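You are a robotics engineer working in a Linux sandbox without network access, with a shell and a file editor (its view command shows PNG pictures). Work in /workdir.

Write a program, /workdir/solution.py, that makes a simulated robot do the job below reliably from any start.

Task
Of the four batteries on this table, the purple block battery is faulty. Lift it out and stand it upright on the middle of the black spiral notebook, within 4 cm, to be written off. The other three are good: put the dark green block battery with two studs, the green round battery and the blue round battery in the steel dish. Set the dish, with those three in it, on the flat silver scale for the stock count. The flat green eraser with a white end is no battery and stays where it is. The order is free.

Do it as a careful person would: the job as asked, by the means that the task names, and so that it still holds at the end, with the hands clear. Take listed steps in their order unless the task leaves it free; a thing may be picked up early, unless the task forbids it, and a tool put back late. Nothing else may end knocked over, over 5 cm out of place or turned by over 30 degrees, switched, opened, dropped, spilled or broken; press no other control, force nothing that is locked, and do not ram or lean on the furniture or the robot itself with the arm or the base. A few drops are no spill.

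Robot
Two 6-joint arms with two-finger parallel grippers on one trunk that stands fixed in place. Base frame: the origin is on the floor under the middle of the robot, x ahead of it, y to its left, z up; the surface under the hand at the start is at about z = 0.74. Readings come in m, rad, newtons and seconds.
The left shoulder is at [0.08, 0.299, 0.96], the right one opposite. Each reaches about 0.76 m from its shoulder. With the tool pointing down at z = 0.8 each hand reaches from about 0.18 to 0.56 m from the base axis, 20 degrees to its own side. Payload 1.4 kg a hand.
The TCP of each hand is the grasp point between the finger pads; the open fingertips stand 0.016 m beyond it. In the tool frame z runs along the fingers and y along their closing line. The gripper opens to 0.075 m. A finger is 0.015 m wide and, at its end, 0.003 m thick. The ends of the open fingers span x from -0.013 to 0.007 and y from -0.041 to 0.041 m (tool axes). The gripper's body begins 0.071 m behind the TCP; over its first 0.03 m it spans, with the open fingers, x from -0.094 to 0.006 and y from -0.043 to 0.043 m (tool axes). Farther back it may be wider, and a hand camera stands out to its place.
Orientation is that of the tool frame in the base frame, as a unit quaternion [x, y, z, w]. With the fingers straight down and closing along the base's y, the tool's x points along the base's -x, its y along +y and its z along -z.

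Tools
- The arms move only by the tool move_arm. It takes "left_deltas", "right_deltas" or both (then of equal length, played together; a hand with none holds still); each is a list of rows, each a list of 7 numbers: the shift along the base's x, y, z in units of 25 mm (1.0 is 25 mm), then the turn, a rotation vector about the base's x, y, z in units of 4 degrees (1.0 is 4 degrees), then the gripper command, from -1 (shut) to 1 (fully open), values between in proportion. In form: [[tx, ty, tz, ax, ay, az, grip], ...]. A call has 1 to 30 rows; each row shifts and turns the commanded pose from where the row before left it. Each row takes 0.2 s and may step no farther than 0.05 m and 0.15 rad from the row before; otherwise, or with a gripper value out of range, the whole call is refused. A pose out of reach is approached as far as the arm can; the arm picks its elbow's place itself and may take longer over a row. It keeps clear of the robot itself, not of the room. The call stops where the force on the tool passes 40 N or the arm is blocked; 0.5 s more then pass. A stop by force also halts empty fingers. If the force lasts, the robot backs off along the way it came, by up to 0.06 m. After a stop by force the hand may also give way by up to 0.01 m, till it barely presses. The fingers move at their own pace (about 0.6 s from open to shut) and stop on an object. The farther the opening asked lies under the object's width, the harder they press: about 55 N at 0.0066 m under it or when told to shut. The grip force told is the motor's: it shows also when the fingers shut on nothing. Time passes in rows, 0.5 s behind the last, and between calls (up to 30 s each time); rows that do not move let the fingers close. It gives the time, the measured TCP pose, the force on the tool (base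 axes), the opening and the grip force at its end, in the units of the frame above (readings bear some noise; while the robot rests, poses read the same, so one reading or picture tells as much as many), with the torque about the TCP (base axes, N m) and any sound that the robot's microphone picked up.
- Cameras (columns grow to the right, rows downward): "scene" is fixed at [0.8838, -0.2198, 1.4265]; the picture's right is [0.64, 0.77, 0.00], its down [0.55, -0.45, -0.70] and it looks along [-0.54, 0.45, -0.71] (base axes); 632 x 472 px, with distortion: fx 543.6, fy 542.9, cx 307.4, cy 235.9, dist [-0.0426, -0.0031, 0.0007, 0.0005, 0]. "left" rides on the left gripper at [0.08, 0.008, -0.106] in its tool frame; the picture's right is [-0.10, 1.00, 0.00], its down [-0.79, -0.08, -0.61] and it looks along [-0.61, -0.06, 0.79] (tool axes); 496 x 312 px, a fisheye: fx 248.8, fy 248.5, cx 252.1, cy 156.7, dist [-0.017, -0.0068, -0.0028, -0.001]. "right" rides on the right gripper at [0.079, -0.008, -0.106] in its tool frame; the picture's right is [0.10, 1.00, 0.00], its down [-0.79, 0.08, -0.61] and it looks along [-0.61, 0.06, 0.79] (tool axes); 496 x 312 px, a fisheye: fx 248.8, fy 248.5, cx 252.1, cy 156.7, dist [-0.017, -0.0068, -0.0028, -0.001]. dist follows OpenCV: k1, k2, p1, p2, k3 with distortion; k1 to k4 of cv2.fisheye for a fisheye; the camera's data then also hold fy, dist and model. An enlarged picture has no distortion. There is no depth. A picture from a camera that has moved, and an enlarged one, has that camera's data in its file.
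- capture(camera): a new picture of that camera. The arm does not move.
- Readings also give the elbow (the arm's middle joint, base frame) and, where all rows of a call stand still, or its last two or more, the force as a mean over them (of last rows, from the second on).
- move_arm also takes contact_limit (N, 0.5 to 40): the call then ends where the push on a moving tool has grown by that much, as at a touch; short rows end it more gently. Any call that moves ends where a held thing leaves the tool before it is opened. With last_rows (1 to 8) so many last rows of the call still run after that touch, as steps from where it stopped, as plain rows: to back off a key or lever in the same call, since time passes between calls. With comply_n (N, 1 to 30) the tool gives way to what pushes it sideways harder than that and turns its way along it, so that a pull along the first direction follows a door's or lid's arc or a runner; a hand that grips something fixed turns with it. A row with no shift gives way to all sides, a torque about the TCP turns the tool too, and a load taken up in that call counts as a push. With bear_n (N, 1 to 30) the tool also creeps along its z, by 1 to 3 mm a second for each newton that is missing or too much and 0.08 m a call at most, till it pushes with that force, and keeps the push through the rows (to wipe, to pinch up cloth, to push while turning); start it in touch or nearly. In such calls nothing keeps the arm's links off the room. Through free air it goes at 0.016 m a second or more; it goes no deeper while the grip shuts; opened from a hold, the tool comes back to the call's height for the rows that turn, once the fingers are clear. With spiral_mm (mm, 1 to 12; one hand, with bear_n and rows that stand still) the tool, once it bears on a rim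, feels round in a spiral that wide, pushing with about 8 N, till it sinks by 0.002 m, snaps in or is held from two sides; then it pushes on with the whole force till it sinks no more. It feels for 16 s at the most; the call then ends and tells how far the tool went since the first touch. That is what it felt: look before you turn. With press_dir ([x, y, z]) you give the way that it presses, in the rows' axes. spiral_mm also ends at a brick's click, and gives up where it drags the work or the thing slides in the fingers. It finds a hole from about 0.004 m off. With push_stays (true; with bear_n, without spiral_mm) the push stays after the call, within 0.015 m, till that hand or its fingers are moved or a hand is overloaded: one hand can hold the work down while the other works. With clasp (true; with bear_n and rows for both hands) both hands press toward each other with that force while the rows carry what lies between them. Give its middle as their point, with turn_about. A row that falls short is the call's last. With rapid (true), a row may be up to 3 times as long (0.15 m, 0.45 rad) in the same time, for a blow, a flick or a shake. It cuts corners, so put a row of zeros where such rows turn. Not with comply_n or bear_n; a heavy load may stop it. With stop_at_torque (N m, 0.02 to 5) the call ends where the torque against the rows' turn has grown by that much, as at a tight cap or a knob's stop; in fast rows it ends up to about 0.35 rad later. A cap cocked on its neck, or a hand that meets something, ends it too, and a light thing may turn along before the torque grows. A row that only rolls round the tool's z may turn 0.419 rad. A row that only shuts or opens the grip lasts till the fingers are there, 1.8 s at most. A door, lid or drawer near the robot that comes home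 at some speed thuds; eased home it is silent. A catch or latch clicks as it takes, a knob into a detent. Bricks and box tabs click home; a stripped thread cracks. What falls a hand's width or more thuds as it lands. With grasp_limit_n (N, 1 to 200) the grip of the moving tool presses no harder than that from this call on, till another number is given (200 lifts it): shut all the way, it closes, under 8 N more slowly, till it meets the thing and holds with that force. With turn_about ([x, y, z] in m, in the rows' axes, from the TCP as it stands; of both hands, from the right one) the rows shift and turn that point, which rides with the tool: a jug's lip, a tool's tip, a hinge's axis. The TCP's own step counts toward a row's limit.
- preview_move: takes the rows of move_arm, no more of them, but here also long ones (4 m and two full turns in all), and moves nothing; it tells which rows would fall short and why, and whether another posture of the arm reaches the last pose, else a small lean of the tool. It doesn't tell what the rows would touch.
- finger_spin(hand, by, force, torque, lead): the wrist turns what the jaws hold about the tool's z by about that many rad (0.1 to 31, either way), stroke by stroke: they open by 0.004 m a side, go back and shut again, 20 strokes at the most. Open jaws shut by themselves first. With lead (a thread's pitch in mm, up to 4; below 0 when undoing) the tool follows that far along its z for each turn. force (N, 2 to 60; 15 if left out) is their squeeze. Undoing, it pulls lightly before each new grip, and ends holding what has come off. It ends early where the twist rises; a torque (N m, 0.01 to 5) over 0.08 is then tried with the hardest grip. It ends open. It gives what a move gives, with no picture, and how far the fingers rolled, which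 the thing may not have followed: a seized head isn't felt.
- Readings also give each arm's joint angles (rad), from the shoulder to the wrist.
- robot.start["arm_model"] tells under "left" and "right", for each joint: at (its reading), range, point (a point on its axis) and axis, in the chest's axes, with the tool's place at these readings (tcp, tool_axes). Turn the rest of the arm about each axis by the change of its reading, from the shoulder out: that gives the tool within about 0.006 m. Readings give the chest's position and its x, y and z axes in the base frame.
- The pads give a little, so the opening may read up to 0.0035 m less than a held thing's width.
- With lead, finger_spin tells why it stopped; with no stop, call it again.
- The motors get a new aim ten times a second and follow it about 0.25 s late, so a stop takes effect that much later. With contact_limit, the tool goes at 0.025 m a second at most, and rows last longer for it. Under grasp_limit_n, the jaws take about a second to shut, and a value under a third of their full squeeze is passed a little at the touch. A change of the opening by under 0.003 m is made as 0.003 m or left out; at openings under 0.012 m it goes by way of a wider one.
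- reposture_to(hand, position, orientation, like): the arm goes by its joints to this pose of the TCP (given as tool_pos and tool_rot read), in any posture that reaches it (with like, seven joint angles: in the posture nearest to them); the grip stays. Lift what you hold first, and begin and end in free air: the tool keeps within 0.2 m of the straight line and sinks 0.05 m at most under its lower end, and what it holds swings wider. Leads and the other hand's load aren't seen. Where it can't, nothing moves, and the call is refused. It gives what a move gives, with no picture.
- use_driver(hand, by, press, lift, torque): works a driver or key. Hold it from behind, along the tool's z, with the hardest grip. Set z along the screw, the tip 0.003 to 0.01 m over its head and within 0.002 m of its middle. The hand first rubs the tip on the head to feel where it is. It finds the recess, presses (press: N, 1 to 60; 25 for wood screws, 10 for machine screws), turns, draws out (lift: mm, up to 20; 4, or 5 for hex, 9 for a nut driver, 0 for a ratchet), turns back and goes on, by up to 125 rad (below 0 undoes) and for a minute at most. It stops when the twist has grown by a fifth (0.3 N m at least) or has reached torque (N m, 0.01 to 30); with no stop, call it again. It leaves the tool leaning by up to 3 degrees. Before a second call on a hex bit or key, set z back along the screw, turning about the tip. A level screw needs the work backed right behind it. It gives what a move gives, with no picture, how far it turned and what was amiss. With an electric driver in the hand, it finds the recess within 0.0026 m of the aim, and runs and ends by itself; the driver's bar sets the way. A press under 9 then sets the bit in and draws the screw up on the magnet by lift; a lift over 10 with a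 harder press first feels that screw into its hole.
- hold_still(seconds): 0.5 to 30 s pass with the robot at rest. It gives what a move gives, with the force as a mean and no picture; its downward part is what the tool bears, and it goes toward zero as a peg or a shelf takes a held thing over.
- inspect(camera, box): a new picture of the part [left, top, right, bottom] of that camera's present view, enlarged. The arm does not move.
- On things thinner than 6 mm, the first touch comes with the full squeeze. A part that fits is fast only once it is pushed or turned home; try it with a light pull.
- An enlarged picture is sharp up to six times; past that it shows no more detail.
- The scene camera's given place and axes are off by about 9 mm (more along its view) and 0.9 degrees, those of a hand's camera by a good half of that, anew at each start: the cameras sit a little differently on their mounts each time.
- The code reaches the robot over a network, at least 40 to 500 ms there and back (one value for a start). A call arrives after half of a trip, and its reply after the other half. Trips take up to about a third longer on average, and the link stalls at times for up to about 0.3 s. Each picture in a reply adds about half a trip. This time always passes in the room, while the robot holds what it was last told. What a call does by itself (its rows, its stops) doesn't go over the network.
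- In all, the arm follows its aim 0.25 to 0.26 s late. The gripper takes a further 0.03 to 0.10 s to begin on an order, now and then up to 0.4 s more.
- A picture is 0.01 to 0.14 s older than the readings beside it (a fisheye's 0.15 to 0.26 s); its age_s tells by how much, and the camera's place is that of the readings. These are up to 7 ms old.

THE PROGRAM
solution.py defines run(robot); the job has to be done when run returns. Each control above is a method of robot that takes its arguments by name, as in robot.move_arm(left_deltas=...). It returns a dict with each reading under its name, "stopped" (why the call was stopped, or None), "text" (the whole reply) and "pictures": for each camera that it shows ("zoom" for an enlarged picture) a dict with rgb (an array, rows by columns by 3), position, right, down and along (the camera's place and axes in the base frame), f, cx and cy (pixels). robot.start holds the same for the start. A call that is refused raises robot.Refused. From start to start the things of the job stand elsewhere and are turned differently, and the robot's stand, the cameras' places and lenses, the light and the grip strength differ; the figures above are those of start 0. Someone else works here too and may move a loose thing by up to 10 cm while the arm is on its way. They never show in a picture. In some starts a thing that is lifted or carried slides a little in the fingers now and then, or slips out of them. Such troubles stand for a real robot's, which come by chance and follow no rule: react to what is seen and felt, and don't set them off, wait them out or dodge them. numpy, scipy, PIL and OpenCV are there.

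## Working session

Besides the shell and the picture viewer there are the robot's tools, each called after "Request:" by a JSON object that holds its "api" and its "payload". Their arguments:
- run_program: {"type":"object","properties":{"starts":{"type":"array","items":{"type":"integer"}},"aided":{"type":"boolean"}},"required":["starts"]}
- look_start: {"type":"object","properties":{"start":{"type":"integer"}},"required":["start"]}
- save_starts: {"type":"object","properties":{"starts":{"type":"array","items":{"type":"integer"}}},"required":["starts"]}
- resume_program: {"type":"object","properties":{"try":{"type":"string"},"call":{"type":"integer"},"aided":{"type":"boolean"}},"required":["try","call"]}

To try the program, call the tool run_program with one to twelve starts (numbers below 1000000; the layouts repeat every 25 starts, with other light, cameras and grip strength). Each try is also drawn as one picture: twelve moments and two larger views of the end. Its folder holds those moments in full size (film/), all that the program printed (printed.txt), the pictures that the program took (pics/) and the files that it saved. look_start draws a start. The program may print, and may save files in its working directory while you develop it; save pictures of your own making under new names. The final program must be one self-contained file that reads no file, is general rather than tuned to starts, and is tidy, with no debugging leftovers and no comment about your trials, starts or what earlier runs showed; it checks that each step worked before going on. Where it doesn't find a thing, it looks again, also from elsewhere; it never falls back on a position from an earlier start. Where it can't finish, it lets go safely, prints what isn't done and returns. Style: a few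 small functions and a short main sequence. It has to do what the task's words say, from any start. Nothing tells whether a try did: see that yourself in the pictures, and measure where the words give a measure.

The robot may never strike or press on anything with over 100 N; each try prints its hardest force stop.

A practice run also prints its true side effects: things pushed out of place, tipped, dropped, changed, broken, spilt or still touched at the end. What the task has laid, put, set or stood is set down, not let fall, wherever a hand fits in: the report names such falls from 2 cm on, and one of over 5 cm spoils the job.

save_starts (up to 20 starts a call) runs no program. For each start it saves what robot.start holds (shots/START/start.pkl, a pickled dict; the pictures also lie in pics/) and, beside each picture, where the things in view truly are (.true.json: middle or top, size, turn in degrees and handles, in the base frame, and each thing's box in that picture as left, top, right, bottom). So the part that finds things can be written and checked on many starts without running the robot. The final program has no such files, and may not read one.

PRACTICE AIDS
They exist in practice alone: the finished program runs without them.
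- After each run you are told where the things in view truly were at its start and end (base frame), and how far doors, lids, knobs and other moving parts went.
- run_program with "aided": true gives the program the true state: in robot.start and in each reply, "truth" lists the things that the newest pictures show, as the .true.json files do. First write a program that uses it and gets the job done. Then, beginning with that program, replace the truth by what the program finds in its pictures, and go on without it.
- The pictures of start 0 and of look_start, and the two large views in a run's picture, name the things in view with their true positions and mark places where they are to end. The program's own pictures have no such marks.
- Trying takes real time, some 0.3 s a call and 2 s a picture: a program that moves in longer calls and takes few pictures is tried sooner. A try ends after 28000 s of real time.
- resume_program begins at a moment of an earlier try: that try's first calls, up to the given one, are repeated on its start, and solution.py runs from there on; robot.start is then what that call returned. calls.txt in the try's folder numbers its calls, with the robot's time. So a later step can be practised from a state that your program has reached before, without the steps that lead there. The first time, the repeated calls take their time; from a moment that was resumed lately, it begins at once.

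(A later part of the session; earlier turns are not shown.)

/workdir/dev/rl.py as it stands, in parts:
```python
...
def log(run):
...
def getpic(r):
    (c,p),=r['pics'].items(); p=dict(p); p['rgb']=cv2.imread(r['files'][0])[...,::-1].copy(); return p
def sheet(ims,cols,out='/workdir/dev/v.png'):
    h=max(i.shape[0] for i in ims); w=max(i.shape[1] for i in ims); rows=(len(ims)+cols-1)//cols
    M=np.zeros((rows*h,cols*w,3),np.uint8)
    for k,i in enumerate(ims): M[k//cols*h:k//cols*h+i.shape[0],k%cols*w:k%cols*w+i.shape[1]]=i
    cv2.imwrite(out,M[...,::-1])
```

```bash
cd /workdir/dev; cat t_plan.py; cat common.py | head -60
```

```text
from common import *
import sol as S, time, sys
np.set_printoptions(precision=3,suppress=True,linewidth=200)
NM={'notebook':S.NOTEBOOK,'bench scale':S.SCALE,'steel parts dish':S.DISH,'purple nine volt battery':S.PURPLE,'green nine volt battery':S.GREEN_BLOCK,'eraser':S.ERASER}
def true_things(T):
    out={}; cells=list(S.CELLS)
    for t in T:
        n=cells.pop() if t['name']=='aa battery' else NM.get(t['name'])
        if n:
            yaw=0 if n==S.SCALE else np.radians(t['yaw']); p=np.array(t['centre']); p[2]=S.TABLE+S.HALF[n][2]
            out[n]=S.Thing(n,p,S.turn(S.UP,yaw))
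    return out
class R: pass
if __name__=='__main__':
  for s in range(int(sys.argv[1]),int(sys.argv[2])):
    r=R(); r.start=load(s); arms=S.Arms(r); th=true_things(truth(s)); line=f'{s:2d}'
    for n in S.GOAL:
        t0=time.time()
        try: hold,spot,goal=S.choose(arms,th,n)
        except S.Setback as e: line+=' | FAIL '+n; continue
        t=th[n]; pos,rot=hold.at(t.pos,t.rot); p2,r2=hold.at(spot.pos,spot.rot); sh=arms.shoulder(hold.hand)
        rm=S.room([o for o in th.values() if o is not t],S.placed(S.hand_shape(hold.gap),pos,rot))
        rm2=S.room(S.others(th,n),S.placed(S.hand_shape(S.release_gap(t,hold.width)),p2,r2),spot.bottom)
        line+=f' | {hold.hand[0]}{"" if goal else " RELAY"} ln{np.degrees(np.arccos(min(1,-rot[2,2]))):2.0f} w{hold.width*1e3:.0f}+{(hold.gap-hold.width)*1e3:.0f} sl{S.slack(sh,pos,rot):.2f}/{S.slack(sh,p2,r2):.2f} rm{rm*1e3:.0f}/{rm2*1e3:.0f} c{spot.match:.1f} {time.time()-t0:.0f}s'
        th=S.moved(th,spot)
    print(line,flush=True)
import pickle,json,numpy as np,cv2
from scipy.spatial.transform import Rotation as Rot
from scipy.optimize import least_squares
def load(s): return pickle.load(open(f'/workdir/shots/{s}/start.pkl','rb'))
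def truth(s,c='scene'): return json.load(open(f'/workdir/shots/{s}/pics/000_{c}.true.json'))['things']
def camR(p):
    R=np.array([p['right'],p['down'],p['along']],float).T
    u,_,v=np.linalg.svd(R); return u@v
def project(p,P,R=None,pos=None):
    R=camR(p) if R is None else R; pos=np.array(p['position']) if pos is None else pos
    c=(np.asarray(P)-pos)@R
    m=p.get('model')
    if m=='fisheye':
        r=np.hypot(c[...,0],c[...,1]); t=np.arctan2(r,c[...,2]); k=p['dist']
        td=t*(1+k[0]*t**2+k[1]*t**4+k[2]*t**6+k[3]*t**8)
        xy=c[...,:2]*(td/np.maximum(r,1e-9))[...,None]
    else:
        xy=c[...,:2]/c[...,2:]
        if m:
            k1,k2,p1,p2,k3=p['dist']; x,y=xy[...,0],xy[...,1]; r2=x*x+y*y
            g=1+k1*r2+k2*r2**2+k3*r2**3
            xy=np.stack([x*g+2*p1*x*y+p2*(r2+2*x*x),y*g+p1*(r2+2*y*y)+2*p2*x*y],-1)
    return xy*[p['f'],p.get('fy',p['f'])]+[p['cx'],p['cy']]
def model_pts(t):
    n=t['name']; s=np.array(t['size']); a=np.linspace(0,2*np.pi,48,endpoint=False)
    if n=='aa battery':
        P=np.vstack([np.c_[np.full(48,x),.0072*np.cos(a),.0072*np.sin(a)] for x in(-.025,.0245)])
    elif 'dish' in n:
        P=np.vstack([np.c_[r*np.cos(a),r*np.sin(a),np.full(48,z)] for r,z in((.074,.021),(.062,-.021))])
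    else:
        if 'nine' in n: s=np.array([.026,.017,.045])
        g=np.array([[x,y,z] for x in(-1,1) for y in(-1,1) for z in(-1,1)])*s/2
        if 'nine' in n: g[:,2]-=.0015
        if n=='bench scale':
            r=.018; g=np.vstack([np.c_[np.sign(np.cos(a+.01))*(s[0]/2-r)+r*np.cos(a),np.sign(np.sin(a+.01))*(s[1]/2-r)+r*np.sin(a),np.full(48,z)] for z in(-.005,.009)])
        t2=np.linspace(0,1,9)[:,None,None,None]
        P=g if len(g)>8 else (g[:,None]*t2+g[None]*(1-t2)).reshape(-1,3)
    return Rot.from_euler('z',t['yaw'],degrees=True).apply(P)+t['centre']
def fit_boxes(p,things):
    things=[t for t in things if 'size' in t and 'centre' in t and 'box' in t]
    M=[model_pts(t) for t in things]; R0=camR(p); p0=np.array(p['position'])
    def res(x):
        R=Rot.from_rotvec(x[:3]).as_matrix()@R0; out=[]
        for t,P in zip(things,M):
            uv=project(p,P,R,p0+x[3:]); b=np.array(t['box'],float)+[-.5,-.5,-.5,-.5]
            out+=list(np.r_[uv.min(0),uv.max(0)]-b)
        return np.r_[out,x[:3]/.2,x[3:]/.03]
    x=least_squares(res,np.zeros(6),loss='soft_l1',f_scale=2,x_scale=.01).x
    s=least_squares(res,x,loss='cauchy',f_scale=.7,x_scale=.01)
    return s.x,np.median(abs(s.fun[:-6]))
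```

```bash
cd /workdir/dev; python3 -c "
from rl import *
for run in ['005_start0','004_start8','006_start0','006_start2','006_start3']:
    try: L=log(run)
    except Exception as e: print(run,e); continue
    last={}
    for i,(n,k,r) in enumerate(L):
        for t in r.get('truth',[]) if n=='capture' else []:
            if t['name'] in('steel parts dish','notebook','bench scale','eraser'):
                p=np.array(t['centre'])
                if t['name'] in last and np.linalg.norm(p-last[t['name']][1])>0.004: print(run,t['name'],'calls',last[t['name']][0],i+1,last[t['name']][1],'->',p)
                last[t['name']]=(i+1,p)
"; head -50 ../runs/005_start0/printed.txt | grep -v "inspect\|seen by\|^      [egbnsp]" | cut -c1-180
```

```text
005_start0 steel parts dish calls 28 31 [0.585 0.214 0.761] -> [0.639 0.215 0.761]
004_start8 list index out of range
006_start0 steel parts dish calls 163 184 [0.585 0.214 0.761] -> [0.553 0.026 0.765]
006_start0 bench scale calls 163 190 [0.53  0.038 0.749] -> [ 0.483 -0.092  0.749]
006_start0 steel parts dish calls 215 238 [0.553 0.026 0.765] -> [ 0.501 -0.102  0.765]
006_start0 bench scale calls 215 244 [ 0.483 -0.092  0.749] -> [ 0.413 -0.211  0.749]
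006_start0 steel parts dish calls 268 287 [ 0.501 -0.102  0.765] -> [ 0.433 -0.209  0.779]
006_start2 steel parts dish calls 204 222 [ 0.514 -0.058  0.761] -> [ 0.518 -0.258  0.771]
006_start2 bench scale calls 204 228 [ 0.5   -0.26   0.749] -> [ 0.481 -0.377  0.749]
006_start2 steel parts dish calls 233 250 [ 0.518 -0.258  0.771] -> [ 0.491 -0.372  0.779]
006_start3 steel parts dish calls 259 279 [ 0.505 -0.114  0.761] -> [ 0.554 -0.362  0.779]
  #1 l n=15 d=[-227.   269.6  -69.4] g=1.00 -> t=3.6 [0.0423, 0.5594, 0.9415] F[0.9, -1.3, 1.2] gap 0.0750  
  #2 r n=30 d=[-231.2 -601.3  -34.1] g=1.00 -> t=10.3 [0.0386, -0.5601, 0.9404] F[0.2, -5.1, 1.0] gap 0.0750  
  #3 capture {'camera': 'scene'}
  #9 l n=18 d=[ 254.8 -388.7   38.5] g=1.00 -> t=17.5 [0.2908, 0.1695, 0.9803] F[-2.8, 2.4, -3.3] gap 0.0750  
  #10 capture {'camera': 'left'}
  #11 l n=18 d=[-251.5  389.7  -40.3] g=1.00 -> t=22.3 [0.0422, 0.5599, 0.9413] F[0.8, -1.5, 0.7] gap 0.0750  
  #12 r n=18 d=[258.1 389.2  39.8] g=1.00 -> t=26.5 [0.2958, -0.1695, 0.9774] F[-2.6, -1.7, -3.3] gap 0.0750  
  #13 capture {'camera': 'right'}
  #14 r n=18 d=[-256.5 -389.7  -37.4] g=1.00 -> t=31.1 [0.0403, -0.5603, 0.9415] F[-0.1, -6.4, 1.9] gap 0.0750  
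  #15 l n=12 d=[ 275.8 -180.1   39. ] g=1.00 -> t=34.2 [0.3137, 0.3801, 0.9759] F[-4.9, -1.3, -3.1] gap 0.0750  
  #16 capture {'camera': 'left'}
  #17 l n=13 d=[-274.4  179.1  -35.9] g=1.00 -> t=37.9 [0.0464, 0.5617, 0.9438] F[1.4, 2.7, 2.3] gap 0.0750  
  #18 r n=12 d=[277.7 179.9  38.2] g=1.00 -> t=40.9 [0.3127, -0.3808, 0.9834] F[-5.4, 0.9, -3.0] gap 0.0750  
  #19 capture {'camera': 'right'}
  #20 r n=12 d=[-273.4 -178.4  -43.4] g=1.00 -> t=44.1 [0.0433, -0.5581, 0.9374] F[-0.2, -6.4, 1.8] gap 0.0750  
  #21 l n=22 d=[ 159.8 -488.9   36.6] g=1.00 -> t=49.1 [0.2006, 0.0731, 0.9781] F[-0.3, 2.2, -0.8] gap 0.0750  
  #22 capture {'camera': 'left'}
  #23 l n=22 d=[-161.3  486.1  -38.1] g=1.00 -> t=54.5 [0.0456, 0.5589, 0.9378] F[1.5, -0.7, 2.4] gap 0.0750  
  #24 r n=22 d=[162.4 485.3  41.5] g=1.00 -> t=59.6 [0.21, -0.0716, 0.9768] F[-3.1, -3.2, -3.2] gap 0.0750  
  #25 capture {'camera': 'right'}
  #26 r n=22 d=[-170.7 -487.6  -36.8] g=1.00 -> t=65.1 [0.036, -0.5624, 0.9423] F[0.5, -5.3, 0.4] gap 0.0750  
SURVEY offset [0. 0. 0.]
```

```bash
cd /workdir; sed -n '/^SURVEY/,$p' runs/005_start0/printed.txt | head -24 | cut -c1-200; ls runs/005_start0/film; cd dev; python3 -c "
from rl import *
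L=log('005_start0')
sheet([getpic(L[i][2])['rgb'] for i in (27,30) if 'pics' in L[i][2]]+[cv2.imread(f)[...,::-1] for f in sorted(glob.glob('/workdir/runs/005_start0/film/*'))[2:4]],2)"
```

```text
SURVEY offset [0. 0. 0.]
      purple block battery [0.4626 0.2485 0.7623] yaw -16 m 0.80
      eraser [0.3486 0.0258 0.7453] yaw 89 m 0.81
      green block battery [0.2941 0.1991 0.7624] yaw 0 m 0.78
      green round battery [0.3896 0.3069 0.7469] yaw 60 m 0.87
      notebook [0.5078 0.4742 0.7458] yaw 11 m 0.39
      scale [0.5268 0.0339 0.747 ] yaw -0 m 0.78
      dish [0.5833 0.2085 0.7603] yaw 0 m 0.67
PLAN purple block battery left pos [0.461  0.249  0.7749] z [ 0.2  -0.06 -0.98] y [0.28 0.96 0.  ] gap 0.049 -> [0.5062 0.4738 0.7874] y [-0.26  0.97  0.  ] notebook 0.1s
  #27 l n=21 d=[ 415.4 -309.7  -37.6] g=1.00 -> t=70.0 [0.4582, 0.2475, 0.9031] F[-1.5, 0.1, 0.4] gap 0.0750  
  #28 capture {'camera': 'left'}
  seen by left
      purple block battery [0.4645 0.2511 0.7495] yaw -11 m 0.82
      eraser [0.3468 0.0119 0.7413] yaw 91 m 0.66
      blue round battery [0.3802 0.109  0.7299] yaw 125 m 0.59
LINE UP purple block battery [0.4626 0.2485 0.7623] yaw -11 m 0.82 offset [-0.0019 -0.0026  0.0127] mount [ 0.001   0.0012 -0.0044]
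PLAN purple block battery left pos [0.461  0.2488 0.7749] z [ 0.2  -0.04 -0.98] y [0.18 0.98 0.  ] gap 0.049 -> [0.5062 0.4738 0.7874] y [-0.26  0.97  0.  ] notebook 0.1s
  #29 l n=2 d=[4.7 3.9 0. ] g=0.30 -> t=71.3 [0.4621, 0.2489, 0.9038] F[-1.6, -0.5, -0.4] gap 0.0490  
  #30 l n=26 d=[   0.     0.  -102.8] g=0.30 6-> t=77.2 [0.466, 0.2493, 0.8047] F[0.2, -0.8, 2.2] gap 0.0490  
  #31 capture {'camera': 'left'}
  #32 inspect {'camera': 'left', 'box': [156, 31, 343, 148]}
CLOSE purple block battery [0.4626 0.2485 0.7623] yaw -8 m 0.97 offset [-0.0052 -0.0051  0.0092]
  #33 l n=2 d=[0.1 4.5 0. ] g=0.30 -> t=78.5 [0.4639, 0.2541, 0.8021] F[-5.9, -1.2, 1.6] gap 0.0490  
  #34 l n=1 d=[ 2.2 -0.3  2.6] g=0.30 -> t=79.3 [0.4646, 0.2547, 0.8035] F[-6.3, 0.3, 0.5] gap 0.0490  
00_0s.png
01_41s.png
02_77s.png
03_111s.png
04_169s.png
05_245s.png
06_322s.png
07_439s.png
08_570s.png
09_651s.png
10_735s.png
11_827s.png
```

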